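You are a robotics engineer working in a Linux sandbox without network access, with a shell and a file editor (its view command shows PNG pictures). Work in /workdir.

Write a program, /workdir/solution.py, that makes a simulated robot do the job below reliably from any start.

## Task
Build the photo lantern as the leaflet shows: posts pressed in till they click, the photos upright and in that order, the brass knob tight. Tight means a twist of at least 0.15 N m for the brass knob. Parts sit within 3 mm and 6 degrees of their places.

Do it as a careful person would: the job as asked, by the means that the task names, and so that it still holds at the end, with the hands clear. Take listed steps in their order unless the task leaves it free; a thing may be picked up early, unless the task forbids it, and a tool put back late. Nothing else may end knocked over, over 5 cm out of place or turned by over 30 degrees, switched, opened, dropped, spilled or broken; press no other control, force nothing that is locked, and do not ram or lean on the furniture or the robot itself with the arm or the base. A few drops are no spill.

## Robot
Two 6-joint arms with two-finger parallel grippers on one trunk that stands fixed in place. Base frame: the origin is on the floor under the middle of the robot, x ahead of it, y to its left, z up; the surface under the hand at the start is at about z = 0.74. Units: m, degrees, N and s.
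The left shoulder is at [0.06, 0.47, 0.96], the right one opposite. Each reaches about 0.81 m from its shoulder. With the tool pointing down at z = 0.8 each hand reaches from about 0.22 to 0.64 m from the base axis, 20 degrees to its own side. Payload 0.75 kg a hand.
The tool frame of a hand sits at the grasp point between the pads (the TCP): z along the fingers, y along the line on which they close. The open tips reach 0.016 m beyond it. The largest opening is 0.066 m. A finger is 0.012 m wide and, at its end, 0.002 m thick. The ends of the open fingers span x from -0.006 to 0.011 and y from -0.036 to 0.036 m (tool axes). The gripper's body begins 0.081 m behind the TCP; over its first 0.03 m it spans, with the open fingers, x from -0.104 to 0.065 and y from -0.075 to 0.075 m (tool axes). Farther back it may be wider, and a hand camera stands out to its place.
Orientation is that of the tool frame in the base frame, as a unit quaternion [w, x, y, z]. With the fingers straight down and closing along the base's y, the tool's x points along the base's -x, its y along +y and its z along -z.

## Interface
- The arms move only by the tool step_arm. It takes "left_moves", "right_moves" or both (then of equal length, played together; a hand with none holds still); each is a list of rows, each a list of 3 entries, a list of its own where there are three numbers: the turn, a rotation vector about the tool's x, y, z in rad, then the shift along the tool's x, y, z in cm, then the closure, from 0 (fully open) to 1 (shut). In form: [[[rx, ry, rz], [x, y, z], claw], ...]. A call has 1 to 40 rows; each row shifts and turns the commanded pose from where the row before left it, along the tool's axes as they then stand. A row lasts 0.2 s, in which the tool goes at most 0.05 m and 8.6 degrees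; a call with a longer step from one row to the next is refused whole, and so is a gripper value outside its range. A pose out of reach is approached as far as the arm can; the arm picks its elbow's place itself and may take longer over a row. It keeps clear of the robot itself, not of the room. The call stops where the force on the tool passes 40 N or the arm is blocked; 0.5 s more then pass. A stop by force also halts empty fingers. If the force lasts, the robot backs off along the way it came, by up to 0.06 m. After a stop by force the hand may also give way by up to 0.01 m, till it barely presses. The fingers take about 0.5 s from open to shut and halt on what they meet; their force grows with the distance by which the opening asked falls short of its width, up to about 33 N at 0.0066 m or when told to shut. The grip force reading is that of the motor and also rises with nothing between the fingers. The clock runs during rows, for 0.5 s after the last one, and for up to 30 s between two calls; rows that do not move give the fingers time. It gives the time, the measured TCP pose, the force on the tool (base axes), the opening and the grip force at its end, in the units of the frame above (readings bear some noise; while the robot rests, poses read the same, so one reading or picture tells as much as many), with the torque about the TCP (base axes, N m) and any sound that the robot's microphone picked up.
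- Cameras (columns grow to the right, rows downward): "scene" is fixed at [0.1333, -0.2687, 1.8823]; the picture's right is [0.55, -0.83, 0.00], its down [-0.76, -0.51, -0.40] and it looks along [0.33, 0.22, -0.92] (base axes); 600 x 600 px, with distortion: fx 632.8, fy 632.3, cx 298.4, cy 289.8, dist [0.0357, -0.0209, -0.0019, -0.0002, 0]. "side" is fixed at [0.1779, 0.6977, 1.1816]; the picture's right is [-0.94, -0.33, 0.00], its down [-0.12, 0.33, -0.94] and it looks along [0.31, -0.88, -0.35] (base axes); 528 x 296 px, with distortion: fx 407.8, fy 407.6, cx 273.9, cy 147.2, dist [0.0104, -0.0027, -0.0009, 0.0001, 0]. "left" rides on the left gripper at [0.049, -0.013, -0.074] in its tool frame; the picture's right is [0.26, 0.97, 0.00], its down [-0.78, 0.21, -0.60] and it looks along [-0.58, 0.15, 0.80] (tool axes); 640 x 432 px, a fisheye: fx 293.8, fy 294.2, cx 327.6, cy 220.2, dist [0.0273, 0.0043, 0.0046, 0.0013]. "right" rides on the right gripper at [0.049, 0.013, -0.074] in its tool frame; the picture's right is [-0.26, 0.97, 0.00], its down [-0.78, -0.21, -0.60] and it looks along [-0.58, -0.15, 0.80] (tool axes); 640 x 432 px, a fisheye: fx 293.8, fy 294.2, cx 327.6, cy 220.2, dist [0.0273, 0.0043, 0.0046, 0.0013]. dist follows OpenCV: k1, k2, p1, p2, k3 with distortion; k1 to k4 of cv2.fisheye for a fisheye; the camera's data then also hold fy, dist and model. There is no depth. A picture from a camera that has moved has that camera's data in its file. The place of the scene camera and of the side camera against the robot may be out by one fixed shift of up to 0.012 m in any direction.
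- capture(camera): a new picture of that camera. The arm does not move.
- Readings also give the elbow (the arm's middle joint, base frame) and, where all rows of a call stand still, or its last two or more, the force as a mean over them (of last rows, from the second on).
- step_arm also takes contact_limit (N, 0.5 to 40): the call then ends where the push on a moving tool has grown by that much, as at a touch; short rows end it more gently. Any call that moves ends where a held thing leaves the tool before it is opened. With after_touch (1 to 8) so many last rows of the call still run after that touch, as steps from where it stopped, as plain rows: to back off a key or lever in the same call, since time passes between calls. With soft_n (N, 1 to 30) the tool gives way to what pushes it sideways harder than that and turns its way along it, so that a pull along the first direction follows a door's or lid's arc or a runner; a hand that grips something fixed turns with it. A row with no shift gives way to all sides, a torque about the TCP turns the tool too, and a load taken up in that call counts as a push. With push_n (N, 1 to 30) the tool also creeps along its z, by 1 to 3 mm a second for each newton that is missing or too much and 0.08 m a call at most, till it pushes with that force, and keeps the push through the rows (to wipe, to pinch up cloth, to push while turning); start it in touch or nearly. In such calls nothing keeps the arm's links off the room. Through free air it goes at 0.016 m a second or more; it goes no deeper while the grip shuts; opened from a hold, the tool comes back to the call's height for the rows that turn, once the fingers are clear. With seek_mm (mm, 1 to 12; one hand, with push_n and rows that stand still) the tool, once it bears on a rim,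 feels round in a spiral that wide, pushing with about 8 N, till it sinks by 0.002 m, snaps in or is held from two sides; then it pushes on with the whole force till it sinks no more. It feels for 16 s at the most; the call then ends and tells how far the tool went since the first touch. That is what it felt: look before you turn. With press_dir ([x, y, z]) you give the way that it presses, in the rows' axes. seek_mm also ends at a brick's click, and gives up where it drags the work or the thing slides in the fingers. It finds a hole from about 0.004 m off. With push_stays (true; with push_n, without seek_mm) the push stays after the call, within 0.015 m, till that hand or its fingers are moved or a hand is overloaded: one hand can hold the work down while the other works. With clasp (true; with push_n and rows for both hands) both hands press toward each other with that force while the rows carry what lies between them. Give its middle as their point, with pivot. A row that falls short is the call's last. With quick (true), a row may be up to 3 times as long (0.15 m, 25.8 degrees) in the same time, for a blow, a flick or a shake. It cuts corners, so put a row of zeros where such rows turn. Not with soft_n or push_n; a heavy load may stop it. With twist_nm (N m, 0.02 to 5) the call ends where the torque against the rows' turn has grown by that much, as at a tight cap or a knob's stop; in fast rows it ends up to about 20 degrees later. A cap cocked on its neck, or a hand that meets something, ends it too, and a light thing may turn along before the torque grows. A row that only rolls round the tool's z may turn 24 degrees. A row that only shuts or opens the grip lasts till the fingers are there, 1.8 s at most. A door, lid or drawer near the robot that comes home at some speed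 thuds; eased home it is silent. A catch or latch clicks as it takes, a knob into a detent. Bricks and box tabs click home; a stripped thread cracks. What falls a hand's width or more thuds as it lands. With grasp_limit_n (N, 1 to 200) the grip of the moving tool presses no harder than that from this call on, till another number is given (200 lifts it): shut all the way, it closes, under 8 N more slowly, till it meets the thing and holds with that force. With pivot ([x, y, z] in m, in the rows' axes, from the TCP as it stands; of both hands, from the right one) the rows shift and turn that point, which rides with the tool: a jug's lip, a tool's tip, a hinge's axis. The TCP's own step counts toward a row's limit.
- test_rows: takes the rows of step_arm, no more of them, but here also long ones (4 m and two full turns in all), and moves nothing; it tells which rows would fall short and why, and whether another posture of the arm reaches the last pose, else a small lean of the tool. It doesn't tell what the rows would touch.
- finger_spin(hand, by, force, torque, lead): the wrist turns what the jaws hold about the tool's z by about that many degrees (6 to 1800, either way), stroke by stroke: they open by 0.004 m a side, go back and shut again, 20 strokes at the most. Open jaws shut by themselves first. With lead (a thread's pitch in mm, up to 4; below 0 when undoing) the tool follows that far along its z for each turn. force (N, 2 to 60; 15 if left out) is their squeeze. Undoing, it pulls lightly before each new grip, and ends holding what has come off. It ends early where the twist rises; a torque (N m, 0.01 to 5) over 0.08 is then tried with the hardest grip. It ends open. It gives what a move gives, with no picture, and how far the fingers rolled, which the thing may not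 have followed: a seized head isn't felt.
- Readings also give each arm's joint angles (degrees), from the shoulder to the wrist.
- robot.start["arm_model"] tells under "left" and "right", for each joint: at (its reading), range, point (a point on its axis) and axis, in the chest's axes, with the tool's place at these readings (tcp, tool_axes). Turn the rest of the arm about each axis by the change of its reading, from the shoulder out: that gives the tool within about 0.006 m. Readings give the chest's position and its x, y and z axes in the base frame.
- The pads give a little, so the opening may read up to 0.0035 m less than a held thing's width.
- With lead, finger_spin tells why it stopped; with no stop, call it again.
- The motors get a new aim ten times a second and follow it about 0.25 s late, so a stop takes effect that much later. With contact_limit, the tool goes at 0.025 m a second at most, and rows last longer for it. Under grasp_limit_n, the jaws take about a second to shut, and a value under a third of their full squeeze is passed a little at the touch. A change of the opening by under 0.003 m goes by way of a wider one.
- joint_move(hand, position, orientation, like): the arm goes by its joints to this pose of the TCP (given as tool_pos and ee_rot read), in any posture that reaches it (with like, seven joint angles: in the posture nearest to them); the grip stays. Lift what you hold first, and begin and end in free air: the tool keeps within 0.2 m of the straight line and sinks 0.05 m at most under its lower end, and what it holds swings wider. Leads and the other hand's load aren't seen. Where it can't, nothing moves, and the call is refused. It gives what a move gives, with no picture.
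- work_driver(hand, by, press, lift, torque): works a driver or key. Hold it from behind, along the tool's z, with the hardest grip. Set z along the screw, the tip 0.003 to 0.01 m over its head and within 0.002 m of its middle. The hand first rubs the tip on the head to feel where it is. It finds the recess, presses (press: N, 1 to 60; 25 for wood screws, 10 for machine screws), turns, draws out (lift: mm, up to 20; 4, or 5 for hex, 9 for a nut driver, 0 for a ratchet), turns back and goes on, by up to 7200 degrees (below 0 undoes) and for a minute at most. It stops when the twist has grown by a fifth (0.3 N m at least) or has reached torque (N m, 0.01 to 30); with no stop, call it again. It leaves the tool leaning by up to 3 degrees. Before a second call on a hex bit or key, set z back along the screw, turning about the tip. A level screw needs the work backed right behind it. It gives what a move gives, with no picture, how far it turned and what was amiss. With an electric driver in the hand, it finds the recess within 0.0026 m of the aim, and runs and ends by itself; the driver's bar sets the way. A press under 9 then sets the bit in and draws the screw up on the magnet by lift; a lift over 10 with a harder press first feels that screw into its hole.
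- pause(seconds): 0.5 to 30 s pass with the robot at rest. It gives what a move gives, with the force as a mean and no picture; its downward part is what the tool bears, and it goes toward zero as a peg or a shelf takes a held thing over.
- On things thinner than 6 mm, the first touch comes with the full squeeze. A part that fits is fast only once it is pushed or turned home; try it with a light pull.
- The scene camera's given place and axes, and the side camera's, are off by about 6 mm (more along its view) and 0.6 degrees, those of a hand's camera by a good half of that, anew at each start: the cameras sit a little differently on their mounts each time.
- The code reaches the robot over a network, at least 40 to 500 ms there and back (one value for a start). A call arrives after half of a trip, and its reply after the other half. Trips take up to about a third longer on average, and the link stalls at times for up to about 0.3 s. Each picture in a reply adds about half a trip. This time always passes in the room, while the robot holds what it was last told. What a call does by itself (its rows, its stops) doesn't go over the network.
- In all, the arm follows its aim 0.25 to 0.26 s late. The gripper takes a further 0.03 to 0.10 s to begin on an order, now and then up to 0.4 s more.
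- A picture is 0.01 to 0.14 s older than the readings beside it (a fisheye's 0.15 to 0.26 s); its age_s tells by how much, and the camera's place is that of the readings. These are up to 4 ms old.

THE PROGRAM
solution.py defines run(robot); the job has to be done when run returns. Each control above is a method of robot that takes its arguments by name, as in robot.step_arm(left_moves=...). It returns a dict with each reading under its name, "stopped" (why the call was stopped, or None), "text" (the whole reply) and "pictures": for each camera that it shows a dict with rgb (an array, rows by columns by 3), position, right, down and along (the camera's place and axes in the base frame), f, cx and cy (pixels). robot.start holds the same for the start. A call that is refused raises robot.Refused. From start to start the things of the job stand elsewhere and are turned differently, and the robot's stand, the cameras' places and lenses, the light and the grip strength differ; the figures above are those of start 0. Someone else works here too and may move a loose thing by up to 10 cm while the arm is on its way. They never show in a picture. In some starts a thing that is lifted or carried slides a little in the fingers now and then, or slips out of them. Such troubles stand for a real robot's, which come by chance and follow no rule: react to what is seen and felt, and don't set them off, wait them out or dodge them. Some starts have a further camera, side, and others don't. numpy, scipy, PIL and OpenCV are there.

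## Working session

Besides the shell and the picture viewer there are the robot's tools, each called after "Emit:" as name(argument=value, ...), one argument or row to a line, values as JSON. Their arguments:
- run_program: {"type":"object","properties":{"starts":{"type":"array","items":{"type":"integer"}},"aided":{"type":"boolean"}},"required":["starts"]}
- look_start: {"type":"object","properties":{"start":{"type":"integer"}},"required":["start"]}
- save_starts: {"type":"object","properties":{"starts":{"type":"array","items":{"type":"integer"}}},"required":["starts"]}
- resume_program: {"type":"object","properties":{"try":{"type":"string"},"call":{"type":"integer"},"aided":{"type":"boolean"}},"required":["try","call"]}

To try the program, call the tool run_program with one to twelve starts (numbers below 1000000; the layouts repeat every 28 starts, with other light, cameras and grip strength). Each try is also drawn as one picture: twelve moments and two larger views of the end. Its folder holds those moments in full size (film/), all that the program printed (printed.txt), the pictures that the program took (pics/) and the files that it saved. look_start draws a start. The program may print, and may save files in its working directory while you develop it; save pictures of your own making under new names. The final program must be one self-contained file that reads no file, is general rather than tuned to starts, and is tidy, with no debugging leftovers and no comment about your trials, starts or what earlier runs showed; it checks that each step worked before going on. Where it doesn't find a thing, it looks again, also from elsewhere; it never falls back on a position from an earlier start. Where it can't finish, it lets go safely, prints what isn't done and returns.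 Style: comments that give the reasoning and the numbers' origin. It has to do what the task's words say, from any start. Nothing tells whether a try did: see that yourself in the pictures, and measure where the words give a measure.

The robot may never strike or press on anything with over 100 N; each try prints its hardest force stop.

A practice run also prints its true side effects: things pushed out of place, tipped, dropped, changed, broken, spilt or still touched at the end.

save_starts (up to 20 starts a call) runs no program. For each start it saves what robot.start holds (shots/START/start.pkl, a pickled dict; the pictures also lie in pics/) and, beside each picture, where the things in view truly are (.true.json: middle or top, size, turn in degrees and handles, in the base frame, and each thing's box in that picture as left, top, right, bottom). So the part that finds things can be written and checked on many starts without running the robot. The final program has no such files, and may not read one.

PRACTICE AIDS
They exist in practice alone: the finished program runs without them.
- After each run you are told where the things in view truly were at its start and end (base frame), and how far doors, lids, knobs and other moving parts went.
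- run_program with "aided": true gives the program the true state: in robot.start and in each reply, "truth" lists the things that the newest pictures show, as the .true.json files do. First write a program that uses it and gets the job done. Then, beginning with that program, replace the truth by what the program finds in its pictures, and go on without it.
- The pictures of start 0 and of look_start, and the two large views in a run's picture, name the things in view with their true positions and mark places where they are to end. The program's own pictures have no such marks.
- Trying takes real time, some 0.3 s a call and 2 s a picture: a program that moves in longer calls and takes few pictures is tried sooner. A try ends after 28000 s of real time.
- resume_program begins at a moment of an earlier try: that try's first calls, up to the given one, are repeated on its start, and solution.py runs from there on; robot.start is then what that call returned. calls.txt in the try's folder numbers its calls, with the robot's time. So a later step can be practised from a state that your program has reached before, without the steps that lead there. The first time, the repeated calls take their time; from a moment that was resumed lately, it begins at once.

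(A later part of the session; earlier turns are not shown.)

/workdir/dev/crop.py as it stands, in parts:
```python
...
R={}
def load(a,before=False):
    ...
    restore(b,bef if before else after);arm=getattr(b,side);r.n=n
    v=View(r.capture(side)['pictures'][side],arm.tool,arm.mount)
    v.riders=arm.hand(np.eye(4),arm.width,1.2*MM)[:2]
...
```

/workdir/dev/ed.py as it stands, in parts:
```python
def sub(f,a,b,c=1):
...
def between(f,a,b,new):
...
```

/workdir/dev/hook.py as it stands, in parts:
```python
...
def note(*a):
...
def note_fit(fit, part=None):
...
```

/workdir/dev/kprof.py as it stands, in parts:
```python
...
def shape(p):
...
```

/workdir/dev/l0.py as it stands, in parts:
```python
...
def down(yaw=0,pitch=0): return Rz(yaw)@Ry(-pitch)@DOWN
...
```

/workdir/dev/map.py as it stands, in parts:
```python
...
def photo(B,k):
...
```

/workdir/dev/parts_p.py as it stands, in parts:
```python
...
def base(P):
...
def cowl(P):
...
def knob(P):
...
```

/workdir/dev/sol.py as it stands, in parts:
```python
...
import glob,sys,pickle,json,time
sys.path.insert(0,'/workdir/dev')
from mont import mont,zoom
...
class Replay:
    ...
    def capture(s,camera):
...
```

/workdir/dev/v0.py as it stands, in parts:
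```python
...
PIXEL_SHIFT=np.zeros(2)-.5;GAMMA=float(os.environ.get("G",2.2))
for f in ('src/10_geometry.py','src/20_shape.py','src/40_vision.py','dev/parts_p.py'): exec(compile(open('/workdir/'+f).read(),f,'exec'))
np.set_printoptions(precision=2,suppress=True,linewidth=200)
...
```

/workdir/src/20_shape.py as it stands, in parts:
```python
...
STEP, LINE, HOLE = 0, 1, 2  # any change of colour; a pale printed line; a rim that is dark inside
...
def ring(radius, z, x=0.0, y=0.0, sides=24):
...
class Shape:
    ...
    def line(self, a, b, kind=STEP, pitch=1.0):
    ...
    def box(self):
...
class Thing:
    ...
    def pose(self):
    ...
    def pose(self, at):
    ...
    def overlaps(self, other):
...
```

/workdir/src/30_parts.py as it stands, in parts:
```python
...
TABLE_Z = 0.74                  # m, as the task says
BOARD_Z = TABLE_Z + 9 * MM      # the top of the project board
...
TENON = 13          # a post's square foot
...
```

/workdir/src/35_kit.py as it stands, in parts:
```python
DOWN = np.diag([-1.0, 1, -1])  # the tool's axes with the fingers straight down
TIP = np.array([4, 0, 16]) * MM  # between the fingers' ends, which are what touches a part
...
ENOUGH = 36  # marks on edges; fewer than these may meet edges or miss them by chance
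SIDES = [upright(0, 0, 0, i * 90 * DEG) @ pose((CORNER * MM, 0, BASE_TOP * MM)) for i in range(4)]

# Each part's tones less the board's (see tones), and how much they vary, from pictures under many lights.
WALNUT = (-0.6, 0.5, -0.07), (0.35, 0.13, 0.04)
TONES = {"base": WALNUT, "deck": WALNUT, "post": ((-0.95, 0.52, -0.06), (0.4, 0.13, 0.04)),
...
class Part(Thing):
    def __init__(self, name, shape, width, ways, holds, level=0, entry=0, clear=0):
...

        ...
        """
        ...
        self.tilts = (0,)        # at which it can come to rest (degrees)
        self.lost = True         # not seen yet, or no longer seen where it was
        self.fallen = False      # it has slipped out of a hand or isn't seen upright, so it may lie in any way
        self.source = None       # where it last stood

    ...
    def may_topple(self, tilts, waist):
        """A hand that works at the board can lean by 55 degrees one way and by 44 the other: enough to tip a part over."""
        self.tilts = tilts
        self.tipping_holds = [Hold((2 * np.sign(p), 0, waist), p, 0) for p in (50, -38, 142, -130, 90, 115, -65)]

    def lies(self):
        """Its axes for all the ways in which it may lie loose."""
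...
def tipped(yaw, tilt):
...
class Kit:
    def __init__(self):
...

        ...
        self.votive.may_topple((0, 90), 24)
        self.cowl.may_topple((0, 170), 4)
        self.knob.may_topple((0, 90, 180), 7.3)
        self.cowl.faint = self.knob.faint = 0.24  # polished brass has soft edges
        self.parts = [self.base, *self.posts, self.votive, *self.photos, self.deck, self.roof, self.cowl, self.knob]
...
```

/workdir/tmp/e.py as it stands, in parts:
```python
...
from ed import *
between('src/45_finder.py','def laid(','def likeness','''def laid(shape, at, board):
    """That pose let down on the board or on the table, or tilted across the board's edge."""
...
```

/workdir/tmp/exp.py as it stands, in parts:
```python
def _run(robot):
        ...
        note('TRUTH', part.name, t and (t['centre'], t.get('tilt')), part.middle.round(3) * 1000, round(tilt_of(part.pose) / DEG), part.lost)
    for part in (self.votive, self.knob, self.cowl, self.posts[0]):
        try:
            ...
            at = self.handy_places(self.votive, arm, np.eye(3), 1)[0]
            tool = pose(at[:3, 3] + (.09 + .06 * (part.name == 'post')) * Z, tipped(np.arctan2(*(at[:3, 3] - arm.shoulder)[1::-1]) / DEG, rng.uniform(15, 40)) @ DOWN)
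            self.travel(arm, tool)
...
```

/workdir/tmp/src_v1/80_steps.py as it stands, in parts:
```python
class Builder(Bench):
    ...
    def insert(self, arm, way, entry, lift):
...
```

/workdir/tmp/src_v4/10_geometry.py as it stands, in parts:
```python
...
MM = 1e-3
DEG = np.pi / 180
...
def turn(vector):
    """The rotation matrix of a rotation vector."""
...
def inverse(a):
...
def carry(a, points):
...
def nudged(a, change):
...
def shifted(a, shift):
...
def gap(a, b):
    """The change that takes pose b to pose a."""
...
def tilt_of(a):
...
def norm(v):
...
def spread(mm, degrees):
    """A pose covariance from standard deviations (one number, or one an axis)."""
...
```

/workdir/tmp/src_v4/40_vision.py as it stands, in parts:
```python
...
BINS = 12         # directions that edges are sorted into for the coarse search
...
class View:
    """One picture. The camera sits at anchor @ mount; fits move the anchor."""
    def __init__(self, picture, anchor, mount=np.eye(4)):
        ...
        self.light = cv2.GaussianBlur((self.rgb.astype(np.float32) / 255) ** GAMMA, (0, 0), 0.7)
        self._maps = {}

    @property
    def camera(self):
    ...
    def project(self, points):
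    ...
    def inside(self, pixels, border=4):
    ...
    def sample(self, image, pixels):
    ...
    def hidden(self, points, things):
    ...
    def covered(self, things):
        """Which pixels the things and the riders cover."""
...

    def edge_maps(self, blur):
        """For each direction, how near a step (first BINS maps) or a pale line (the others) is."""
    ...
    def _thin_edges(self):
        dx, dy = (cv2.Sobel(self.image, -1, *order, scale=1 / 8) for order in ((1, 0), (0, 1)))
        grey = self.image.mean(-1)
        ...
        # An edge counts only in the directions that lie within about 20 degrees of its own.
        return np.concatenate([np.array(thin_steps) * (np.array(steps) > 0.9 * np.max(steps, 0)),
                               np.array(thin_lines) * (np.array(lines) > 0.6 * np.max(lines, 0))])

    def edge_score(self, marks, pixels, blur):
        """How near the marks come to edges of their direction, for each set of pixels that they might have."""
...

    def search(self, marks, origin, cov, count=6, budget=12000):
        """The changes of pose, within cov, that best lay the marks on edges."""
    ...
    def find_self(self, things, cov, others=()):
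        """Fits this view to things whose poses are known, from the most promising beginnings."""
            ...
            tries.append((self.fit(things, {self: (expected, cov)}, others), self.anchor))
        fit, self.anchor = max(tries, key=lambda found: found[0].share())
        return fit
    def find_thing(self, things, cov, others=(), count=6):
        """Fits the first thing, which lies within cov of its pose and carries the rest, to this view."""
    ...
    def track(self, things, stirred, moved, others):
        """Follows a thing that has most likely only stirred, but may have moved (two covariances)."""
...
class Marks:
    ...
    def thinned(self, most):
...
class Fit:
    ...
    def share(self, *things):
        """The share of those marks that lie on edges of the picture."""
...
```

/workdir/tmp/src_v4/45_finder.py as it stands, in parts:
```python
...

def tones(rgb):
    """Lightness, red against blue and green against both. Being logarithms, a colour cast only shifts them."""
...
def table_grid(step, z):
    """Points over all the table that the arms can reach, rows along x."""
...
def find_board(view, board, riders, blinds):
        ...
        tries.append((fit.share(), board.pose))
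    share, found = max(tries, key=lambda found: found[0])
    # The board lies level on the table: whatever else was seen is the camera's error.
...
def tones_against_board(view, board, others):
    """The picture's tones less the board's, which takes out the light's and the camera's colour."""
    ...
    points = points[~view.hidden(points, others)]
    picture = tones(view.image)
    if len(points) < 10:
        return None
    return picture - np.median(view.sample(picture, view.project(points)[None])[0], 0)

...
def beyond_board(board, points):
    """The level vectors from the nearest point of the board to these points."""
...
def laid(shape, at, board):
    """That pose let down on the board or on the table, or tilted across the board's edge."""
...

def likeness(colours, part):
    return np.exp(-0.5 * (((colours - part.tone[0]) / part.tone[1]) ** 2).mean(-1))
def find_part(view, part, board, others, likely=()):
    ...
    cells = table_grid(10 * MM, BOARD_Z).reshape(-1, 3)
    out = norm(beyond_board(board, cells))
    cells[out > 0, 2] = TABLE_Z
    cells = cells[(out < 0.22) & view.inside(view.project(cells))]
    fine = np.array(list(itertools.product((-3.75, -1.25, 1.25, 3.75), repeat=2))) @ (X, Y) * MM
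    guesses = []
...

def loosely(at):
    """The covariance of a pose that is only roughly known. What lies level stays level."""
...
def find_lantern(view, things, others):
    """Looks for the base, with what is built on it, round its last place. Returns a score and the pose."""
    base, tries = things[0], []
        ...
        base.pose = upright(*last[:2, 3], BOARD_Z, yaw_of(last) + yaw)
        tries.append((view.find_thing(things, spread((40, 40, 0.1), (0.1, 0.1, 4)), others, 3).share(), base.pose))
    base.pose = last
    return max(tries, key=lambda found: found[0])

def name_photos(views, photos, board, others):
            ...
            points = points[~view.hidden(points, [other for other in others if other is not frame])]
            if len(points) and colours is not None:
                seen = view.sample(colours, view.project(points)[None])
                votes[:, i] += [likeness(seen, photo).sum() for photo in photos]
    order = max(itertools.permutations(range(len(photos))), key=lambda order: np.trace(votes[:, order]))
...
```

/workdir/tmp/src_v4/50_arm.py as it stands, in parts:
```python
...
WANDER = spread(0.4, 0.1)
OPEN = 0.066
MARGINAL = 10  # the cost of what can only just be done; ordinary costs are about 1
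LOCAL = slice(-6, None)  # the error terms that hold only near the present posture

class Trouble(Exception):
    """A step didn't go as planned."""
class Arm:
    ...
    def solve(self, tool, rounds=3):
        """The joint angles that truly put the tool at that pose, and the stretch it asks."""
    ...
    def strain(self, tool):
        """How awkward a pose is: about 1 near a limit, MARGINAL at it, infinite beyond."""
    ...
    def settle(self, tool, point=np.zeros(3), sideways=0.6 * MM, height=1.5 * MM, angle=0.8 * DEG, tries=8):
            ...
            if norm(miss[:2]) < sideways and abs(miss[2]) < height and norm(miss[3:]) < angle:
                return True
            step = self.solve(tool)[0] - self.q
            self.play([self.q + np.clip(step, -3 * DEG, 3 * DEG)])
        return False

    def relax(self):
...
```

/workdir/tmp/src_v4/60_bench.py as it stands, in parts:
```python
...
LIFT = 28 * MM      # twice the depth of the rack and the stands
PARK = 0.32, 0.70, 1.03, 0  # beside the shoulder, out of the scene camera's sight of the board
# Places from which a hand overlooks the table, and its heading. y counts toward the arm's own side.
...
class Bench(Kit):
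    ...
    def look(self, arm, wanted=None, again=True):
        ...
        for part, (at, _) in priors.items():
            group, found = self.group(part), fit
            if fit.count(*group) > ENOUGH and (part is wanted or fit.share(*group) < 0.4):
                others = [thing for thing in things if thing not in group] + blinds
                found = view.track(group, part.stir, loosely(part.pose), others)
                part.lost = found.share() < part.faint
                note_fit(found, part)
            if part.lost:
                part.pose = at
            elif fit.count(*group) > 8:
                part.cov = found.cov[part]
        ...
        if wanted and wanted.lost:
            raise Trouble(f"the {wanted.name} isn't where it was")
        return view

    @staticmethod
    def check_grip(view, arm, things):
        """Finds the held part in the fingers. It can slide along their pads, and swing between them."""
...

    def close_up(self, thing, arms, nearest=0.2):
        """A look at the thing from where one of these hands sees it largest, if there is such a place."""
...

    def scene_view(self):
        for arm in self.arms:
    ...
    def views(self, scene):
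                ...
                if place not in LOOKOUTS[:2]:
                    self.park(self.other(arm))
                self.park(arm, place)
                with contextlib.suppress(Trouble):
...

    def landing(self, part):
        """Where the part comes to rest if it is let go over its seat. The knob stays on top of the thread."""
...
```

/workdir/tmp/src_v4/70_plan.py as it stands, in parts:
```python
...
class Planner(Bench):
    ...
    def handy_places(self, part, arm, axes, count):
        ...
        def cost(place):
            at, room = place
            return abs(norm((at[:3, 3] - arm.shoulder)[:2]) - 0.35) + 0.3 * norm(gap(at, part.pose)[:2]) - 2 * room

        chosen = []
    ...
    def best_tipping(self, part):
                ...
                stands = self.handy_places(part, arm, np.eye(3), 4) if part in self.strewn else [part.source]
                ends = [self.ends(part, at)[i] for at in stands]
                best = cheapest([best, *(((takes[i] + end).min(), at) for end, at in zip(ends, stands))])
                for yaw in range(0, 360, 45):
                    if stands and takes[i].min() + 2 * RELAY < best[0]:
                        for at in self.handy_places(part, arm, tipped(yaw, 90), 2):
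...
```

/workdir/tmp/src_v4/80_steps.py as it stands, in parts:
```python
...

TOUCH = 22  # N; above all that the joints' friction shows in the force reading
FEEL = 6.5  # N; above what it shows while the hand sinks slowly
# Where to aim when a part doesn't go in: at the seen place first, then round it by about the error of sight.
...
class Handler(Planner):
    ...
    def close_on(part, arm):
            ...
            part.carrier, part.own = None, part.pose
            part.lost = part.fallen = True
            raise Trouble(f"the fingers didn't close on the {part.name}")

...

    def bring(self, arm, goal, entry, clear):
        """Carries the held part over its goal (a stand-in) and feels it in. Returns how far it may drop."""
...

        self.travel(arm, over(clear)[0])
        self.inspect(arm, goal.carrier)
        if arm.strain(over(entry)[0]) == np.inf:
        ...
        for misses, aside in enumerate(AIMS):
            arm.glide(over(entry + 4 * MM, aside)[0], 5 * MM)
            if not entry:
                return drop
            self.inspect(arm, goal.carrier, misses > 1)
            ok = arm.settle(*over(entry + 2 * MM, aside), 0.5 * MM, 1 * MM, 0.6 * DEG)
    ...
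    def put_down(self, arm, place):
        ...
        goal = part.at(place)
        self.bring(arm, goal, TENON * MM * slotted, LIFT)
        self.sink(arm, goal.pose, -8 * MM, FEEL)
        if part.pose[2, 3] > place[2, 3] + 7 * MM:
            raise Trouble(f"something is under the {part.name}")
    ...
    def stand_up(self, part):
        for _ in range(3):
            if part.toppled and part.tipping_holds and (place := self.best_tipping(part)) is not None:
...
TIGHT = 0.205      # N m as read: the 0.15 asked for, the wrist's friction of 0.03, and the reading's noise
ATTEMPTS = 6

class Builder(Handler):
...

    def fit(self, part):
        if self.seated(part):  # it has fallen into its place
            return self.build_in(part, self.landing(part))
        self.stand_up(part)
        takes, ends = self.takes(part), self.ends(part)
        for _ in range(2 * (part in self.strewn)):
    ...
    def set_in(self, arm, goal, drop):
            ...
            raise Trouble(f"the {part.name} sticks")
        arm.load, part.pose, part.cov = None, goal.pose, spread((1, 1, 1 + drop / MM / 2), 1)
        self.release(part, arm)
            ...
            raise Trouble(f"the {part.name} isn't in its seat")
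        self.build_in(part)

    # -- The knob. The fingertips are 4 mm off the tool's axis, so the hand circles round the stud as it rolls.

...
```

View /workdir/tmp/a.png

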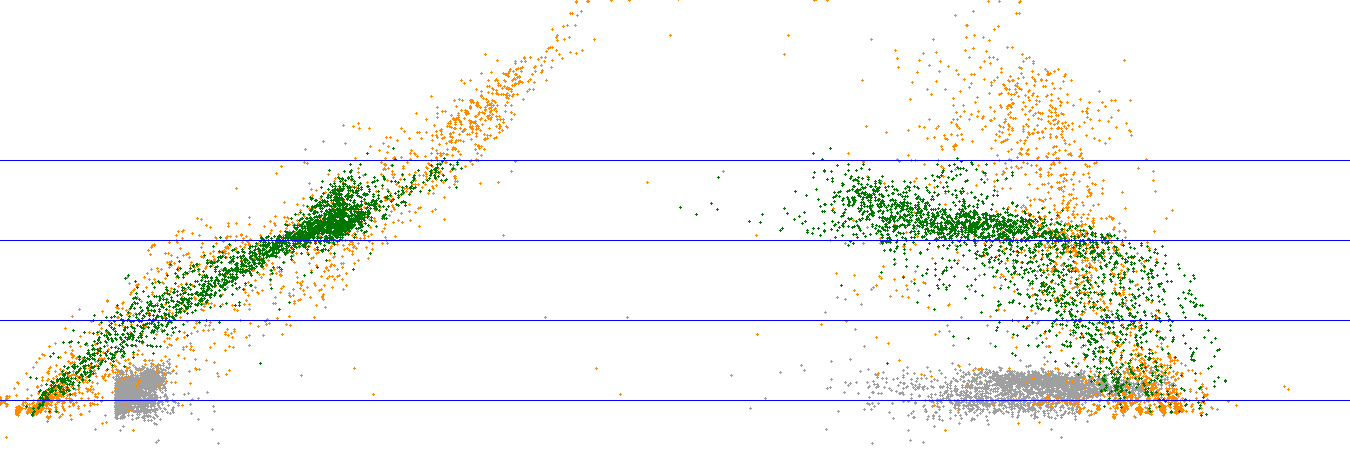

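```bash
cd /workdir/dev; export OMP_NUM_THREADS=1; cat > /tmp/e1.py <<'EOF'
import sys; sys.path.insert(0,'/workdir/dev')
from ed import *
f='src/40_vision.py'
sub(f,"        self._maps = {}\n","")
between(f,'    def edge_maps(self, blur):','        dx, dy = (cv2.Sobel','''    @functools.lru_cache(maxsize=3)
    def edge_maps(self, blur):
        """For each direction, how near a step (first BINS maps) or a pale line (the others) is."""
        return np.array([np.minimum(cv2.GaussianBlur(edges, (0, 0), blur) * (2.5 * blur), 1).astype(np.float16)
                         for edges in self.thin_edges()])

    @functools.lru_cache(maxsize=1)
    def thin_edges(self):
''')
between(f,"        return np.concatenate([np.array(thin_steps)","    def edge_score",'''        for thin, thick, share in ((thin_steps, steps, 0.9), (thin_lines, lines, 0.6)):
            least = share * functools.reduce(np.maximum, thick)
            for edges, strength in zip(thin, thick):
                edges *= strength > least
        return thin_steps + thin_lines

''')
f='src/35_kit.py'
sub(f,"WALNUT = (-0.6","WOOD = (-0.05, 0.4, 0.015), (0.35, 0.1, 0.025)  # the table and the floor\nWALNUT = (-0.6")
sub(f,"self.cowl.may_topple((0, 170), 4)","self.cowl.may_topple((0, 90, 180), 4)")
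sub(f,"self.knob.may_topple((0, 90, 180), 7.3)","self.knob.may_topple((0, 90, 180), 9.7)")
sub(f,'''        self.tilts = tilts
''','''        self.tilts, self.waist = tilts, waist * MM
''')
sub(f,'''        self.lost = True         #''','''        self.waist = 0.0         # the middle of its widest piece
        self.lost = True         #''')
sub(f,'''        self.source = None ''','''        self.trusted = False     # it has been missed though it was there, so a mere glance doesn't count against it
        self.source = None ''')
f='src/45_finder.py'
between(f,'def likeness(','def loosely(','''def likeness(colours, tone):
    return np.exp(-0.5 * (((colours - tone[0]) / tone[1]) ** 2).mean(-1))


def find_part(view, part, board, others, likely=()):
    """Looks for the part at likely poses, and all over the table. Returns scores and stand-ins, the best first."""
    colours = tones_against_board(view, board, others)
    alike = likeness(colours, part.tone)
    alike *= np.minimum(alike / (likeness(colours, WOOD) + 1e-9), 1) ** 3
    alike = np.where(view.covered([board, *others]), np.minimum(alike, 0.3), alike)

    def colour_score(points):
        pixels = view.project(points)
        flat = pixels.reshape(-1, 2).astype(int).clip(0, np.array(alike.shape[::-1]) - 1)
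        return (alike[flat[:, 1], flat[:, 0]].reshape(pixels.shape[:-1]) * view.inside(pixels)).mean(-1)

    # Cells of 10 mm are sifted by colour, and those that pass are searched for edges in steps of 2.5 mm.
    cells = table_grid(10 * MM, BOARD_Z).reshape(-1, 3)
    cells[norm(beyond_board(board, cells)) > 0, 2] = TABLE_Z
    cells = cells[view.inside(view.project(cells))]
    fine = np.array(list(itertools.product((-3.75, -1.25, 1.25, 3.75), repeat=2))) @ (X, Y) * MM
    guesses = []
    for axes in part.lies():
        rise = -(part.shape.skin @ axes[2]).min() * Z
        colour = colour_score(cells[:, None] + rise + part.shape.core @ axes.T)
        passed = np.flatnonzero(colour > max(0.2, 0.6 * colour.max(initial=0)))
        tiles = np.floor(cells[passed, :2] / 0.06) @ (1, 1000)
        for tile in np.unique(tiles):
            chosen = passed[tiles == tile]
            middle = cells[chosen].mean(0) + rise
            marks = view.marks([part.at(pose(middle, axes))], spacing=2).thinned(60)
            places = (cells[chosen, None] + rise + fine).reshape(-1, 3)
            pixels = view.project(marks.points + (places - middle)[:, None])
            score = view.edge_score(marks, pixels, 2) * np.repeat(colour[chosen], len(fine)) ** 0.5
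            guesses.append((score.max(), pose(places[score.argmax()], axes)))
    guesses = [at for _, at in best_first(guesses)]
    guesses = [at for tilt in part.tilts for at in [at for at in guesses if round(tilt_of(at) / DEG) == tilt][:10]]
    finds = []
    for number, at in enumerate([*likely, *guesses]):
        stand_in = part.at(at)
        for _ in range(2):
            if number >= len(likely):
                stand_in.pose = laid(part.shape, pose(stand_in.pose[:3, 3], at[:3, :3]), board)
            fit = view.fit([stand_in], {stand_in: (stand_in.pose, loosely(stand_in.pose))}, [board, *others], (6, 3))
        if part.fallen:  # it may lean on something
            fit = view.track([stand_in], loosely(stand_in.pose), spread(2, 5), [board, *others])
        stand_in.cov = fit.cov[stand_in]
        if number < len(likely) or not any(stand_in.overlaps(other) for other in (board, *others)):
            finds.append((fit.share() * colour_score(carry(stand_in.pose, part.shape.core)) ** 0.5, stand_in))
    return best_first(finds)


def best_first(finds):
    return sorted(finds, key=lambda find: -find[0])


def agreement(views, thing, others):
    """Fits the thing to all the views, whose cameras err by a millimetre. Returns how well its edges are met."""
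    shares = []
    for view in 2 * views:
        fit = view.fit([thing], {thing: (thing.pose, thing.cov + spread((1, 1, 0.3), 0.3))}, others, (6, 3))
        thing.cov = fit.cov[thing]
        shares.append(fit.share())
    return np.mean(shares[len(views):])


def way_up(view, part, at):
    """That pose, or the same upside down. Cowl and knob have one outline either way: only the hole tells."""
    def darkness(at):
        eye = carry(inverse(at), view.camera[:3, 3])
        end = part.shape.box[int(eye[2] > part.waist)][2]
        if not any(abs(part.shape.edges[part.shape.edges[:, 7] == HOLE, 2] - end) < MM):
            return 0.2  # between a smooth face, which gives about 0, and a hole, which gives 0.4 to 2
        inner, outer = ([view.project(carry(at, np.array(ring(r * MM, end)))) for r in radii]
                        for radii in ((1, 2, 2.6), (5, 6)))
        inner, outer = (view.sample(view.image, np.array(pixels)).mean(-1) + 1 for pixels in (inner, outer))
        return np.log(np.percentile(outer, 10) / np.percentile(inner, 30))

    ways = at, at @ pose(2 * part.waist * Z, tipped(0, 180))
    note("   darkness", [(round(tilt_of(w) / DEG), round(float(darkness(w)), 2)) for w in ways])
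    return max(ways, key=darkness) if 180 in part.tilts else at


''')
sub(f,'''    picture = tones(view.image)
    if len(points) < 10:
        return None
''','''    picture = tones(view.image)
    if len(points) < 10:  # then the table fills the picture
        return picture - np.median(picture[picture[..., 0] > np.median(picture[..., 0])], 0) + (0.3, *WOOD[0][1:])
''')
sub(f,"if len(points) and colours is not None:","if len(points):")
sub(f,"likeness(seen, photo)","likeness(seen, photo.tone)")
sub(f,'''round its last place. Returns a score and the pose."""''','''round its last place. Returns what find_part does."""''')
sub(f,'''        tries.append((view.find_thing(things, spread((40, 40, 0.1), (0.1, 0.1, 4)), others, 3).share(), base.pose))
    base.pose = last
    return max(tries, key=lambda found: found[0])''','''        fit = view.find_thing(things, spread((40, 40, 0.1), (0.1, 0.1, 4)), others, 3)
        tries.append((fit.share(), base.at(base.pose)))
    base.pose = last
    return best_first(tries)''')
sub(f,"max(tries, key=lambda found: found[0])","best_first(tries)[0]",0)
sub('src/40_vision.py',"max(tries, key=lambda found: found[0].share())","max(tries, key=lambda found: found[0].share())",0)
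f='src/60_bench.py'
sub(f,'''            group, found = self.group(part), fit
''','''            group, found, missing = self.group(part), fit, False
''')
sub(f,'''                part.lost = found.share() < part.faint
                note_fit(found, part)
            if part.lost:
                part.pose = at
''','''                missing = found.share() < part.faint
                note_fit(found, part)
            if missing:
                part.pose, part.lost = at, part is wanted or not (part.trusted or arm.load or other.load)
''')
between(f,'    def close_up(','    def scene_view','''    def close_up(self, thing, arms, nearest=0.2, axis=None, slant=0):
        """A look at the thing from where one of these hands sees it largest, if there is such a place.

        With an axis, the line of sight is to make about that angle (degrees) with it.
        """
        def awkward(arm, tool):
            sight = carry(tool, arm.mount[:3, 3]) - thing.middle
            return 0 if axis is None else ((np.arccos(abs(sight @ axis) / norm(sight)) / DEG - slant) / 10) ** 2

        places = []
        for arm, heading, pitch, far in itertools.product(arms, range(0, 360, 20), (-25, 0, 20, 40, 60), (1, 1.3, 1.7)):
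            # The camera sees best past the fingers about 22 degrees off their line.
            in_sight = arm.mount[:3, 3] + turn(-22 * DEG * Y) @ Z * nearest * far
            tool = pose(thing.middle - 10 * MM * Z, tipped(heading, -pitch) @ DOWN) @ pose(-in_sight)
            if (strain := arm.strain(tool)) < MARGINAL:
                places.append((strain + 2 + awkward(arm, tool), arm, tool))
        best = np.inf, None, None
        for cost, arm, tool in [(awkward(arm, arm.tool), arm, arm.tool) for arm in arms] + best_first(places)[::-1]:
            if cost < best[0]:
                blinds = [other for other in self.placed() if other is not thing] + self.other(arm).body()
                pixels = arm.imagined_view(tool).marks([thing], blinds, 2).pixels
                area = cv2.contourArea(cv2.convexHull(pixels.astype(np.float32))) if len(pixels) else 0
                cost += (2800 * thing.radius) ** 2 / (area + 1)  # about 3 for a full view from close by
                if cost < best[0] and self.room(arm, tool, OPEN, enough=2 * ROOM, q=arm.solve(tool)[0]) > 1.6 * ROOM:
                    best = cost, arm, tool
        cost, arm, tool = best
        note("   close up", round(cost, 1), arm and (arm.side, (tool[:3, 3] / MM).round(), round(awkward(arm, tool), 1)))
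        if cost < 4 * MARGINAL:
            if tool is not arm.tool:
                self.travel(arm, tool, OPEN)
            return self.look(arm, thing if thing in self.placed() else None)

''')
between(f,'    def search(','    def landing','''    def find(self, view, part, likely):
        others = [self.leaflet, *self.placed()[1:]]
        if len(self.group(part)) > 1:
            return find_lantern(view, self.group(part), [self.board, *others])
        return find_part(view, part, self.board, others, [likely, self.landing(part)] if part.fallen else [likely])

    def examine(self, part, thing):
        """Sees how a fallen part lies near that stand-in: from above, then aslant. Returns a score and a stand-in."""
        views, finds = [], []
        for slant in (0, 40):
            if view := self.close_up(thing, self.arms, 0.16, thing.pose[:3, 2] if slant else Z, slant):
                views.append(view)
                finds += self.find(view, part, thing.pose)
                score = best_first(finds)[0][0]
                finds = [find for find in finds if find[0] >= 0.6 * score]
                _, thing = max(finds, key=lambda find: agreement(views, find[1], self.placed()) + 0.2 * find[0])
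                note("   close", part.name, round(score, 2), (thing.middle / MM).round(), round(tilt_of(thing.pose) / DEG))
                if score < 0.2:
                    break
        if not views:
            raise Trouble(f"no hand gets near the {part.name}")
        thing.pose = way_up(views[-1], part, thing.pose)
        return score, thing

    def search(self, scene=None, least=1):
        """Looks for all lost parts, in as many views as it takes. Returns the views."""
        found = {part: (0.0, None) for part in (self.base, *self.posts, *self.photos, *self.strewn) if part.lost}

        def accept(part, needed):
            score, thing = found[part]
            if part.lost and score > needed:
                part.trusted = norm(thing.middle - part.middle) < 5 * MM
                part.pose, part.lost = thing.pose, False
                part.cov = loosely(part.pose) / 4 + part.stir

        views = []
        for view in self.views(scene):
            views.append(view)
            for part in [part for part in found if part.lost]:
                score, thing = self.find(view, part, part.pose)[0]
                note("   found", part.name, round(score, 2), (thing.middle / MM).round(), round(tilt_of(thing.pose) / DEG))
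                part.fallen |= score < part.faint + 0.07 and len(views) >= least and part is not self.base
                if part.fallen and score > 0.15:
                    with contextlib.suppress(Trouble):
                        score, thing = self.examine(part, thing)
                found[part] = best_first([found[part], (score, thing)])[0]
                accept(part, part.faint + 0.07)
            if not any(part.lost for part in found) and len(views) >= least:
                break
        for part in found:  # a doubtful find is tested from close by before the hand closes
            accept(part, 0.2)
        return views

''')
f='src/80_steps.py'
between(f,'        self.park(self.other(arm))\n        before','    @staticmethod\n    def close_on','''        def look():
            self.look(arm, part.carrier or part)
            if self.base.lost or (part is self.base and before != [other.lost for other in self.parts]):
                raise Trouble("something has been moved")

        self.park(self.other(arm))
        before = [other.lost for other in self.parts]
        self.travel(arm, part.pose @ grasp @ pose(-part.approach * Z), width)
        look()
        arm.settle(part.pose @ grasp @ pose(-part.approach * Z), TIP, 2 * MM, 5 * MM, 2 * DEG, 4)
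        arm.glide(shifted(part.pose @ grasp, 3 * MM * Z), contact_limit=TOUCH)
        look()
        arm.settle(part.pose @ grasp, TIP, 0.8 * MM, 1 * MM)

''')
sub(f,"            part.lost = part.fallen = True\n","            part.lost, part.fallen = True, part.name != \"base\"\n")
sub(f,"TOUCH = 22  # N; above all that the joints' friction shows in the force reading\n","")
sub(f,"FEEL = 6.5  # N; above what it shows while","FEEL = 6.5  # N; above what the joints' friction shows in the force reading while")
sub(f,'''    def fit(self, part):
''','''    def fit(self, part):
        if part.lost:
            raise Trouble(f"the {part.name} is nowhere to be seen")
''')
f='src/50_arm.py'
sub(f,"OPEN = 0.066\n","OPEN = 0.066\nTOUCH = 22  # N; above all that the joints' friction shows in the force reading\n")
sub(f,'''                return True
            step =''','''                return True
            if norm(self.force) > TOUCH:
                self.relax()
                break
            step =''')
EOF
python3 /tmp/e1.py; ls; grep -l "survey" *.py
```

```text
an1.py
an10.py
an11.py
an12.py
an2.py
an3.py
an4.py
an5.py
an6.py
an7.py
an8.py
an9.py
ba.py
bot1.py
brief.sh
btone.py
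calf.py
calls.py
cam0.py
crop.py
dry.py
dryall.sh
e1.py
ed.py
errm.py
hook.py
kin0.py
kprof.py
kprof2.py
l0.py
lay.py
lf.py
lf2.py
lib0.py
loc.py
map.py
mont.py
parts_p.py
plot.py
resume.py
sb.py
sc.py
sf.py
sh.py
show.py
sk.py
sol.py
span.sh
st.py
sw.py
t.py
t1.py
t2.py
t3.py
tip.py
tk.py
tr.py
v0.py
dry.py
hook.py
lay.py
lf2.py
sb.py
sc.py
sf.py
tip.py
```

```bash
cd /workdir/dev; export OMP_NUM_THREADS=1; cat > /tmp/e1.py <<'EOF'
import sys; sys.path.insert(0,'/workdir/dev')
from ed import *
f='src/60_bench.py'
between(f,'    def examine(','    def landing','''    def examine(self, part, thing):
        """Sees how a fallen part lies near that stand-in: from above, then aslant. Returns a score and a stand-in."""
        views, finds, score = [], [], 0.0
        for slant in (0, 40):
            if view := self.close_up(thing, self.arms, 0.16, thing.pose[:3, 2] if slant else Z, slant):
                views.append(view)
                finds += self.find(view, part, thing.pose)
                score = best_first(finds)[0][0]
                finds = [find for find in finds if find[0] >= 0.6 * score]
                _, thing = max(finds, key=lambda find: agreement(views, find[1], self.placed()) + 0.2 * find[0])
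                note("   close", part.name, round(score, 2), (thing.middle / MM).round(), round(tilt_of(thing.pose) / DEG))
                thing.pose = way_up(view, part, thing.pose)
                if score < DOUBTFUL:
                    break
        return score, thing

    def sightings(self, view, part, may_have_fallen):
        """Scores and stand-ins for the part in this view. For a fallen part, a hand goes to see each."""
        finds, visited = self.find(view, part, part.pose), []
        part.fallen |= may_have_fallen and finds[0][0] < part.faint + SURE
        if not part.fallen or part is self.base:
            yield finds[0]
            return
        for score, thing in finds:
            if score > DOUBTFUL and len(visited) < 3 and all(norm(thing.middle - at) > 40 * MM for at in visited):
                visited.append(thing.middle)
                with contextlib.suppress(Trouble):
                    yield self.examine(part, thing)

    def search(self, scene=None, least=1):
        """Looks for all lost parts, in as many views as it takes. Returns the views."""
        found = {part: (0.0, None) for part in (self.base, *self.posts, *self.photos, *self.strewn) if part.lost}

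        def accept(part, needed):
            score, thing = found[part]
            if part.lost and score > needed:
                part.trusted = norm(thing.middle - part.middle) < 5 * MM
                part.pose, part.lost = thing.pose, False
                part.cov = loosely(part.pose) / 4 + part.stir
            return not part.lost

        views = []
        for view in self.views(scene):
            views.append(view)
            for part in [part for part in found if part.lost]:
                for find in self.sightings(view, part, len(views) >= least):
                    note("   found", part.name, round(find[0], 2), (find[1].middle / MM).round(), round(tilt_of(find[1].pose) / DEG))
                    found[part] = best_first([found[part], find])[0]
                    if accept(part, part.faint + SURE):
                        break
            if not any(part.lost for part in found) and len(views) >= least:
                break
        for part in found:  # such a find is tested from close by before the hand closes
            accept(part, DOUBTFUL)
        return views

''')
sub(f,"PARK = 0.32","SURE = 0.07         # a find scores this much more than it takes to keep a part in sight\nDOUBTFUL = 0.18     # a score that chance seldom reaches\nPARK = 0.32")
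sub('src/80_steps.py','part.lost, part.fallen = True, part.name != "base"','part.lost = part.fallen = True')
EOF
python3 /tmp/e1.py; cat sf.py; cat > fal.py <<'EOF'
"""fal.py RUN PART FROM TO: the finder on all pictures in that span."""
from crop import *
run,name,a,z=sys.argv[1],sys.argv[2],int(sys.argv[3]),int(sys.argv[4])
r=R[run]=Replay(run);out=[]
for n in sorted(r.files):
    if not a<=n<=z: continue
    cam=r.calls[n][2]['camera']
    b,arm,v=load('%s:%d'%(run,n-1))
    if cam=='scene':
        r.n=min(r.files)-1;v=View(r.capture('scene')['pictures']['scene'],b.scene);v.find_self([b.board],spread(8,.8));r.n=n-1;v=View(r.capture('scene')['pictures']['scene'],v.anchor)
    p=getattr(b,name);p.lost=p.fallen=True;t=time.time()
    f=b.find(v,p,np.eye(4));vis=[]
    for s,th in f:
        if s>.12 and all(norm(th.middle-m)>.04 for m,_ in vis): vis.append((th.middle,'%.2f %d,%d,%d/%d'%(s,*th.middle/MM,tilt_of(th.pose)/DEG)))
    out.append('#%d%s %s'%(n,cam[0],' | '.join(x[1] for x in vis[:2])))
print(run[4:],name,'; '.join(out),'%.0fs'%(time.time()-t))
EOF
(python3 fal.py 023_start23 knob 589 640; python3 fal.py 023_start20 knob 705 712) & (python3 fal.py 023_start25 cowl 591 620;  python3 fal.py 023_start20 knob 843 850); wait
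```

```text
from sol import *
for s in map(int,sys.argv[1:]) if sys.argv[1:] else range(40):
    r=Fake(s);b=bench_for(r);survey_truth(b);true=b.board.pose;T={p:p.pose for p in b.parts}
    fixed=b.posts+b.photos
    for p in fixed: at=p.pose;p.carrier=b.board;p.pose=at
    p=r.start['pictures']['scene'];v=View(p,camera_pose(p));blinds=b.left.body(.01)+b.right.body(.01)
    t0=time.time();sh=find_board(v,b.board,fixed,blinds);back=true@inverse(b.board.pose)
    ls=find_leaflet(v,b.leaflet,b.board,fixed+blinds)
    o='%2d %.2f leaf %.2f %s'%(s,sh,ls,((inverse(b.board.pose)@b.leaflet.pose)[:2,3]/MM).round());others=fixed+blinds+[b.leaflet]
    for t in [b.base,b.deck,b.roof,b.cowl,b.knob,b.votive]:
        sc,at,cov=find_part(v,t,b.board,others)
        e=norm(gap(back@at,T[t])[:2])/MM if at is not None else 999
        hid=v.hidden(carry(inverse(back)@T[t],t.shape.core),blinds).mean()
        o+=' | %s %.2f %3.0f%s'%(t.name[:2],sc,e,'H' if hid>.3 else '!' if e>12 else ' ')
        if e<12: t.pose=at;others.append(t)
    o+=' 2nd '+' '.join('%.2f'%find_part(v,t,b.board,others)[0] for t in [b.roof,b.cowl,b.knob,b.votive])
    print(o,'%.0fs'%(time.time()-t0),flush=True)
start23 knob #593s 0.13 322,-16,953/0; #596r ; #599r 0.36 604,-635,752/89 | 0.24 464,-798,752/90; #602r ; #605l ; #608l ; #611r ; #614l ; #617l 0.42 607,-627,752/90; #621r 0.25 449,-809,752/90; #624r ; #628l ; #631l ; #635r 0.42 459,-792,750/0 | 0.38 608,-636,750/179; #639l  2s
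start20 knob #709s 0.50 372,-200,761/89 | 0.16 361,-15,953/0; #712r 0.43 372,-199,756/116 4s
start25 cowl #595s 0.48 427,238,774/89; #598r 0.18 815,781,765/89 | 0.17 797,712,765/89; #601r 0.28 434,-792,765/90; #604r 0.31 717,-568,753/149 | 0.21 664,-580,752/26; #607l 0.28 429,235,774/90; #610r 0.22 429,242,774/89 | 0.13 190,526,746/179; #613r 0.28 167,-6,735/25 | 0.24 197,-3,765/90; #616l 0.17 561,-724,746/0 | 0.16 603,-617,746/0; #619l 0.16 368,201,782/81 | 0.13 297,306,775/82 8s
start20 knob #847s 0.45 419,-422,761/90 | 0.17 361,-16,953/0; #850r 0.46 417,-422,761/89 4s
```

```bash
cd /workdir/dev; export OMP_NUM_THREADS=1; cat > /tmp/e1.py <<'EOF'
import sys; sys.path.insert(0,'/workdir/dev')
from ed import *
f='src/45_finder.py'
sub(f,'''    cells[norm(beyond_board(board, cells)) > 0, 2] = TABLE_Z
    cells = cells[view.inside(view.project(cells))]
''','''    out = norm(beyond_board(board, cells))
    cells[out > 0, 2] = TABLE_Z
    cells = cells[(out < ASTRAY) & view.inside(view.project(cells))]
''')
sub(f,"def tones(rgb):","ASTRAY = 0.36  # m; what lies farther than this from the board isn't taken for a part of the kit\n\n\ndef tones(rgb):")
between(f,"    finds = []\n    for number, at","def agreement(",'''    finds = []

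    def consider(at, fit, odds):
        stand_in = part.at(at)
        stand_in.cov, stand_in.odds = fit.cov[probe], odds * colour_score(carry(at, part.shape.core)) ** 0.5
        if number < len(likely) or not any(stand_in.overlaps(other) for other in (board, *others)):
            finds.append((fit.share() * stand_in.odds, stand_in))

    for number, at in enumerate([*likely, *guesses]):
        probe = part.at(at)
        for _ in range(2):
            if number >= len(likely):
                probe.pose = laid(part.shape, pose(probe.pose[:3, 3], at[:3, :3]), board)
            fit = view.fit([probe], {probe: (probe.pose, loosely(probe.pose))}, [board, *others], (6, 3))
        consider(probe.pose, fit, 1)
        if part.fallen:  # it is less likely to lean on something
            fit = view.find_thing([probe], spread(4, 10), [board, *others], 3)
            consider(probe.pose, fit, 0.75)
    return best_first(finds)


def best_first(finds):
    return sorted(finds, key=lambda find: -find[0])


''')
between(f,"def agreement(","def loosely(",'''def agreement(views, thing, others):
    """Fits a stand-in from find_part to several views, whose cameras err by a millimetre. Returns its score."""
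    shares = []
    for view in 2 * views:
        fit = view.fit([thing], {thing: (thing.pose, thing.cov + spread((1, 1, 0.3), 0.3))}, others, (6, 3))
        thing.cov = fit.cov[thing]
        shares.append(fit.share())
    return np.mean(shares[len(views):]) * thing.odds


def way_up(view, part, at):
    """That pose, or the same upside down. Cowl and knob have one outline either way: only the hole tells."""
    def darkness(at):
        eye = carry(inverse(at), view.camera[:3, 3]) - part.waist * Z
        end = part.shape.box[int(eye[2] > 0)][2]
        points = carry(at, np.array([ring(radius * MM, end) for radius in (1, 2, 2.6, 5, 6)]))
        if abs(eye[2]) < 0.5 * norm(eye) or view.hidden(points[-1], []).any():
            return 0.0
        if not any(abs(part.shape.edges[part.shape.edges[:, 7] == HOLE, 2] - end) < MM):
            return 0.2  # between a smooth face, which gives 0 at most, and a hole, which gives 0.4 to 2
        grey = view.sample(view.image, view.project(points)).mean(-1) + 1
        return np.log(np.percentile(grey[3:], 10) / np.percentile(grey[:3], 30))

    flipped = at @ pose(2 * part.waist * Z, tipped(0, 180))
    note("   darkness", [(round(tilt_of(w) / DEG), round(float(darkness(w)), 2)) for w in (at, flipped)]) if 180 in part.tilts else None
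    return flipped if 180 in part.tilts and darkness(flipped) > darkness(at) + 0.15 else at


''')
f='src/60_bench.py'
between(f,"        views, finds, score = [], [], 0.0","    def sightings",'''        views, finds, score = [], [], 0.0
        for slant in (0, 40):
            if view := self.close_up(thing, self.arms, 0.16, thing.pose[:3, 2] if slant else Z, slant):
                views.append(view)
                finds = best_first(finds + self.find(view, part, thing.pose))
                finds = best_first([(agreement(views, thing, self.placed()), thing) for _, thing in finds[:40]])
                score, thing = finds[0]
                note("   close", part.name, (thing.middle / MM).round(), {round(tilt_of(t.pose) / DEG, -1) % 180: round(float(s), 2) for s, t in finds[::-1] if s > .8 * score})
                thing.pose = way_up(view, part, thing.pose)
                if score < DOUBTFUL:
                    break
        return score, thing

''')
sub(f,'''            raise Trouble(f"the {wanted.name} isn't where it was")
''','''            raise Trouble(f"the {wanted.name} isn't where it was")
        if wanted and wanted.fallen and (seen := way_up(view, wanted, wanted.pose)) is not wanted.pose:
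            wanted.pose = seen
            raise Trouble(f"the {wanted.name} lies the other way up")
''')
f='src/35_kit.py'
sub(f,"        self.cowl.faint =","        self.cowl.drops = 0.0, 12 * MM\n        self.cowl.faint =")
f='src/70_plan.py'
sub(f,'''                ends = [self.ends(part, at)[i] for at in stands]
''','''                for yaw in range(0, 360, 45) if part is self.cowl else ():  # from this tilt it tips over by itself
                    stands += self.handy_places(part, arm, tipped(yaw, 66), 1)
                ends = [self.ends(part, at)[i] + RELAY * tilt_of(at) for at in stands]
''')
sub(f,"if stands and takes[i].min() + 2 * RELAY < best[0]:","if stands and takes[i].min() + 2 * RELAY < best[0] and part is not self.cowl:")
sub(f,'''            return abs(norm((at[:3, 3] - arm.shoulder)[:2]) - 0.35) + 0.3 * norm(gap(at, part.pose)[:2]) - 2 * room
''','''            reach, astray = norm((at[:3, 3] - arm.shoulder)[:2]), norm(beyond_board(self.board, at[:3, 3]))
            return abs(reach - 0.35) + 0.3 * norm(gap(at, part.pose)[:2]) + 2 * astray - 2 * room
''')
f='src/80_steps.py'
sub(f,'''        self.bring(arm, goal, TENON * MM * slotted, LIFT)
        self.sink(arm, goal.pose, -8 * MM, FEEL)
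        if part.pose[2, 3] > place[2, 3] + 7 * MM:''','''        drop = self.bring(arm, goal, TENON * MM * slotted, LIFT) * (not slotted)
        self.sink(arm, goal.pose, drop or -8 * MM, FEEL)
        if part.pose[2, 3] > place[2, 3] + drop + 7 * MM:''')
sub(f,'''            arm.glide(over(entry + 4 * MM, aside)[0], 5 * MM)
            if not entry:
                return drop
''','''            arm.glide(over(max(entry + 4 * MM, drop), aside)[0], 5 * MM)
            if not entry:
                return drop
''')
sub(f,'''        self.travel(arm, over(clear)[0])
''','''        if part in self.strewn and goal.carrier:
            self.skim(arm, over(clear)[0])
        self.travel(arm, over(clear)[0])
''')
sub(f,'''    def bring(self''','''    def skim(self, arm, tool):
        """Carries the held part toward that pose as far as it can stay low: a short fall does little harm."""
        level = gap(tool, arm.tool) * (1, 1, 0, 0, 0, 0)
        start = shifted(arm.tool, (45 * MM - self.height(arm.load)) * Z)
        for far in np.arange(norm(level) - 0.1, 0.05, -0.015):
            near = nudged(start, level * far / norm(level))
            if arm.strain(near) < MARGINAL and self.room(arm, near, arm.width, q=arm.solve(near)[0]) >= ROOM:
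                return self.travel(arm, near)

    def bring(self''')
between(f,'''        arm.load, part.pose, part.cov = None, goal.pose''','''        self.build_in(part)

    # -- The knob''','''        expected = goal.pose, spread((1, 1, 1 + drop / MM / 2), 1)
        arm.load, (part.pose, part.cov) = None, expected
        self.release(part, arm)
        self.look(arm, part)
        if not self.seated(part):  # from where it shows better
            part.pose, part.cov = expected
            self.close_up(part, [self.other(arm)])
        if not self.seated(part):
            raise Trouble(f"the {part.name} isn't in its seat")
''')
sub(f,"ATTEMPTS = 6","ATTEMPTS = 10")
sub('tmp/exp.py',"for part in (self.votive, self.knob, self.cowl, self.posts[0]):","for part in (self.knob, self.cowl, self.knob, self.cowl, self.knob):")
sub('tmp/exp.py',"rng.uniform(15, 40)","rng.uniform(15, 40) if part is self.knob else rng.uniform(25, 50)")
sub('tmp/exp.py',"(.09 + .06 * (part.name == 'post'))",".06")
sub('tmp/exp.py',"range(3)","range(4)")
sub('tmp/exp.py',"                self.stand_up(part)\n","                if part.lost: break\n                self.stand_up(part)\n")
EOF
python3 /tmp/e1.py; sed -i 's/sc,at,cov=find_part(v,t,b.board,others)/sc,at=(find_part(v,t,b.board,others,[np.eye(4)]))[0];at=at.pose/; s/find_part(v,t,b.board,others)\[0\] for/find_part(v,t,b.board,others,[np.eye(4)])[0][0] for/; s/ leaf %.2f %s.%(s,sh,ls,.*round());others/'"'"'%(s,sh);others/' sf.py; (python3 sf.py $(seq 0 13) > /tmp/a.txt & python3 sf.py $(seq 14 27) > /tmp/b.txt; wait); cat /tmp/a.txt /tmp/b.txt | sed 's/0\././g; s/| //g; s/  */ /g'; cat dryall.sh
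```

```text
 0 .50 ba .61 1 de .58 0 ro .60 0 co .58 1 kn .32 2 vo .55 0 2nd .09 .00 .00 .25 11s
 1 .48 ba .56 1 de .56 1 ro .58 1 co .62 3 kn .34 5 vo .59 3 2nd .22 .17 .00 .23 11s
 2 .53 ba .69 1 de .58 1 ro .63 2 co .55 1 kn .33 4 vo .59 1 2nd .13 .00 .00 .19 10s
 3 .51 ba .68 0 de .57 0 ro .62 1 co .56 1 kn .33 2 vo .45 0 2nd .10 .01 .01 .24 9s
 4 .52 ba .70 1 de .53 1 ro .61 1 co .57 1 kn .32 1 vo .64 1 2nd .11 .00 .00 .23 10s
 5 .46 ba .53 1 de .49 1 ro .57 1 co .55 1 kn .36 3 vo .57 2 2nd .08 .00 .00 .17 9s
 6 .55 ba .63 1 de .55 1 ro .59 1 co .41 2 kn .24 2 vo .60 0 2nd .17 .00 .00 .28 11s
 7 .52 ba .64 0H de .53 1 ro .60 1 co .14 431H kn .36 1 vo .35 1H 2nd .15 .14 .10 .19 10s
 8 .55 ba .68 0 de .56 0 ro .58 0 co .49 0 kn .39 2 vo .66 0 2nd .09 .00 .00 .21 10s
 9 .44 ba .58 0 de .47 1 ro .56 1 co .44 2 kn .33 2 vo .63 0 2nd .10 .01 .01 .17 11s
10 .49 ba .64 0 de .24 1H ro .54 1 co .53 0 kn .32 1 vo .64 1 2nd .14 .00 .00 .17 11s
11 .51 ba .56 1 de .23 2H ro .20 30H co .55 1 kn .32 3 vo .65 1 2nd .20 .01 .01 .18 10s
12 .57 ba .37 255H de .56 1 ro .14 623H co .54 1 kn .01 347H vo .61 0 2nd .14 .01 .01 .22 9s
13 .51 ba .65 1 de .55 0 ro .59 1 co .57 0 kn .34 2 vo .59 0 2nd .07 .00 .09 .22 10s
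14 .54 ba .68 1 de .53 1H ro .59 0 co .57 0 kn .37 2 vo .36 3 2nd .09 .00 .00 .21 11s
15 .50 ba .64 0 de .59 0 ro .57 0 co .50 0 kn .40 2 vo .50 0 2nd .16 .00 .00 .21 11s
16 .51 ba .58 1H de .53 1 ro .58 0 co .13 190H kn .30 1 vo .64 0 2nd .12 .00 .00 .22 10s
17 .47 ba .62 0 de .53 0 ro .52 1 co .48 2 kn .35 2 vo .60 0 2nd .16 .01 .01 .25 9s
18 .51 ba .59 0 de .58 0 ro .60 1 co .45 1 kn .34 2 vo .58 1 2nd .13 .00 .00 .28 10s
19 .48 ba .61 0 de .56 1 ro .56 3 co .60 1 kn .24 3 vo .64 1 2nd .12 .01 .01 .19 10s
20 .49 ba .61 0 de .54 0 ro .56 1 co .57 0 kn .38 1 vo .61 0 2nd .14 .00 .00 .17 10s
21 .49 ba .55 2H de .36 0H ro .57 1 co .22 2H kn .01 425H vo .58 1 2nd .15 .06 .01 .21 10s
22 .55 ba .56 1 de .19 462H ro .60 1 co .34 1 kn .35 2 vo .47 1 2nd .14 .14 .11 .21 12s
23 .51 ba .57 0 de .31 1H ro .55 1 co .60 1 kn .55 1 vo .20 331H 2nd .11 .00 .00 .20 10s
24 .50 ba .67 1 de .43 1H ro .57 0 co .47 1 kn .28 5 vo .55 0 2nd .13 .01 .01 .23 11s
25 .55 ba .66 1 de .58 1 ro .60 0 co .53 1 kn .37 2 vo .65 0 2nd .18 .00 .00 .26 10s
26 .51 ba .66 0 de .46 1H ro .60 1 co .63 1 kn .50 0 vo .58 0 2nd .15 .00 .00 .15 10s
27 .52 ba .69 2 de .54 1 ro .57 2 co .56 2 kn .32 3 vo .59 0 2nd .11 .01 .01 .25 10s
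cd /workdir/dev; export OMP_NUM_THREADS=1
A=""; B=""; i=0; for s in "$@"; do if [ $((i%2)) = 0 ]; then A="$A $s"; else B="$B $s"; fi; i=$((i+1)); done
python3 dry.py $A > ../tmp/d0.txt 2>&1 & python3 dry.py $B > ../tmp/d1.txt 2>&1; wait
cat ../tmp/d0.txt ../tmp/d1.txt | grep -v "^The l\|^Not done\|^fit" | cut -c1-400 | sed 's/  */ /g; s/ 749\.//g'
```

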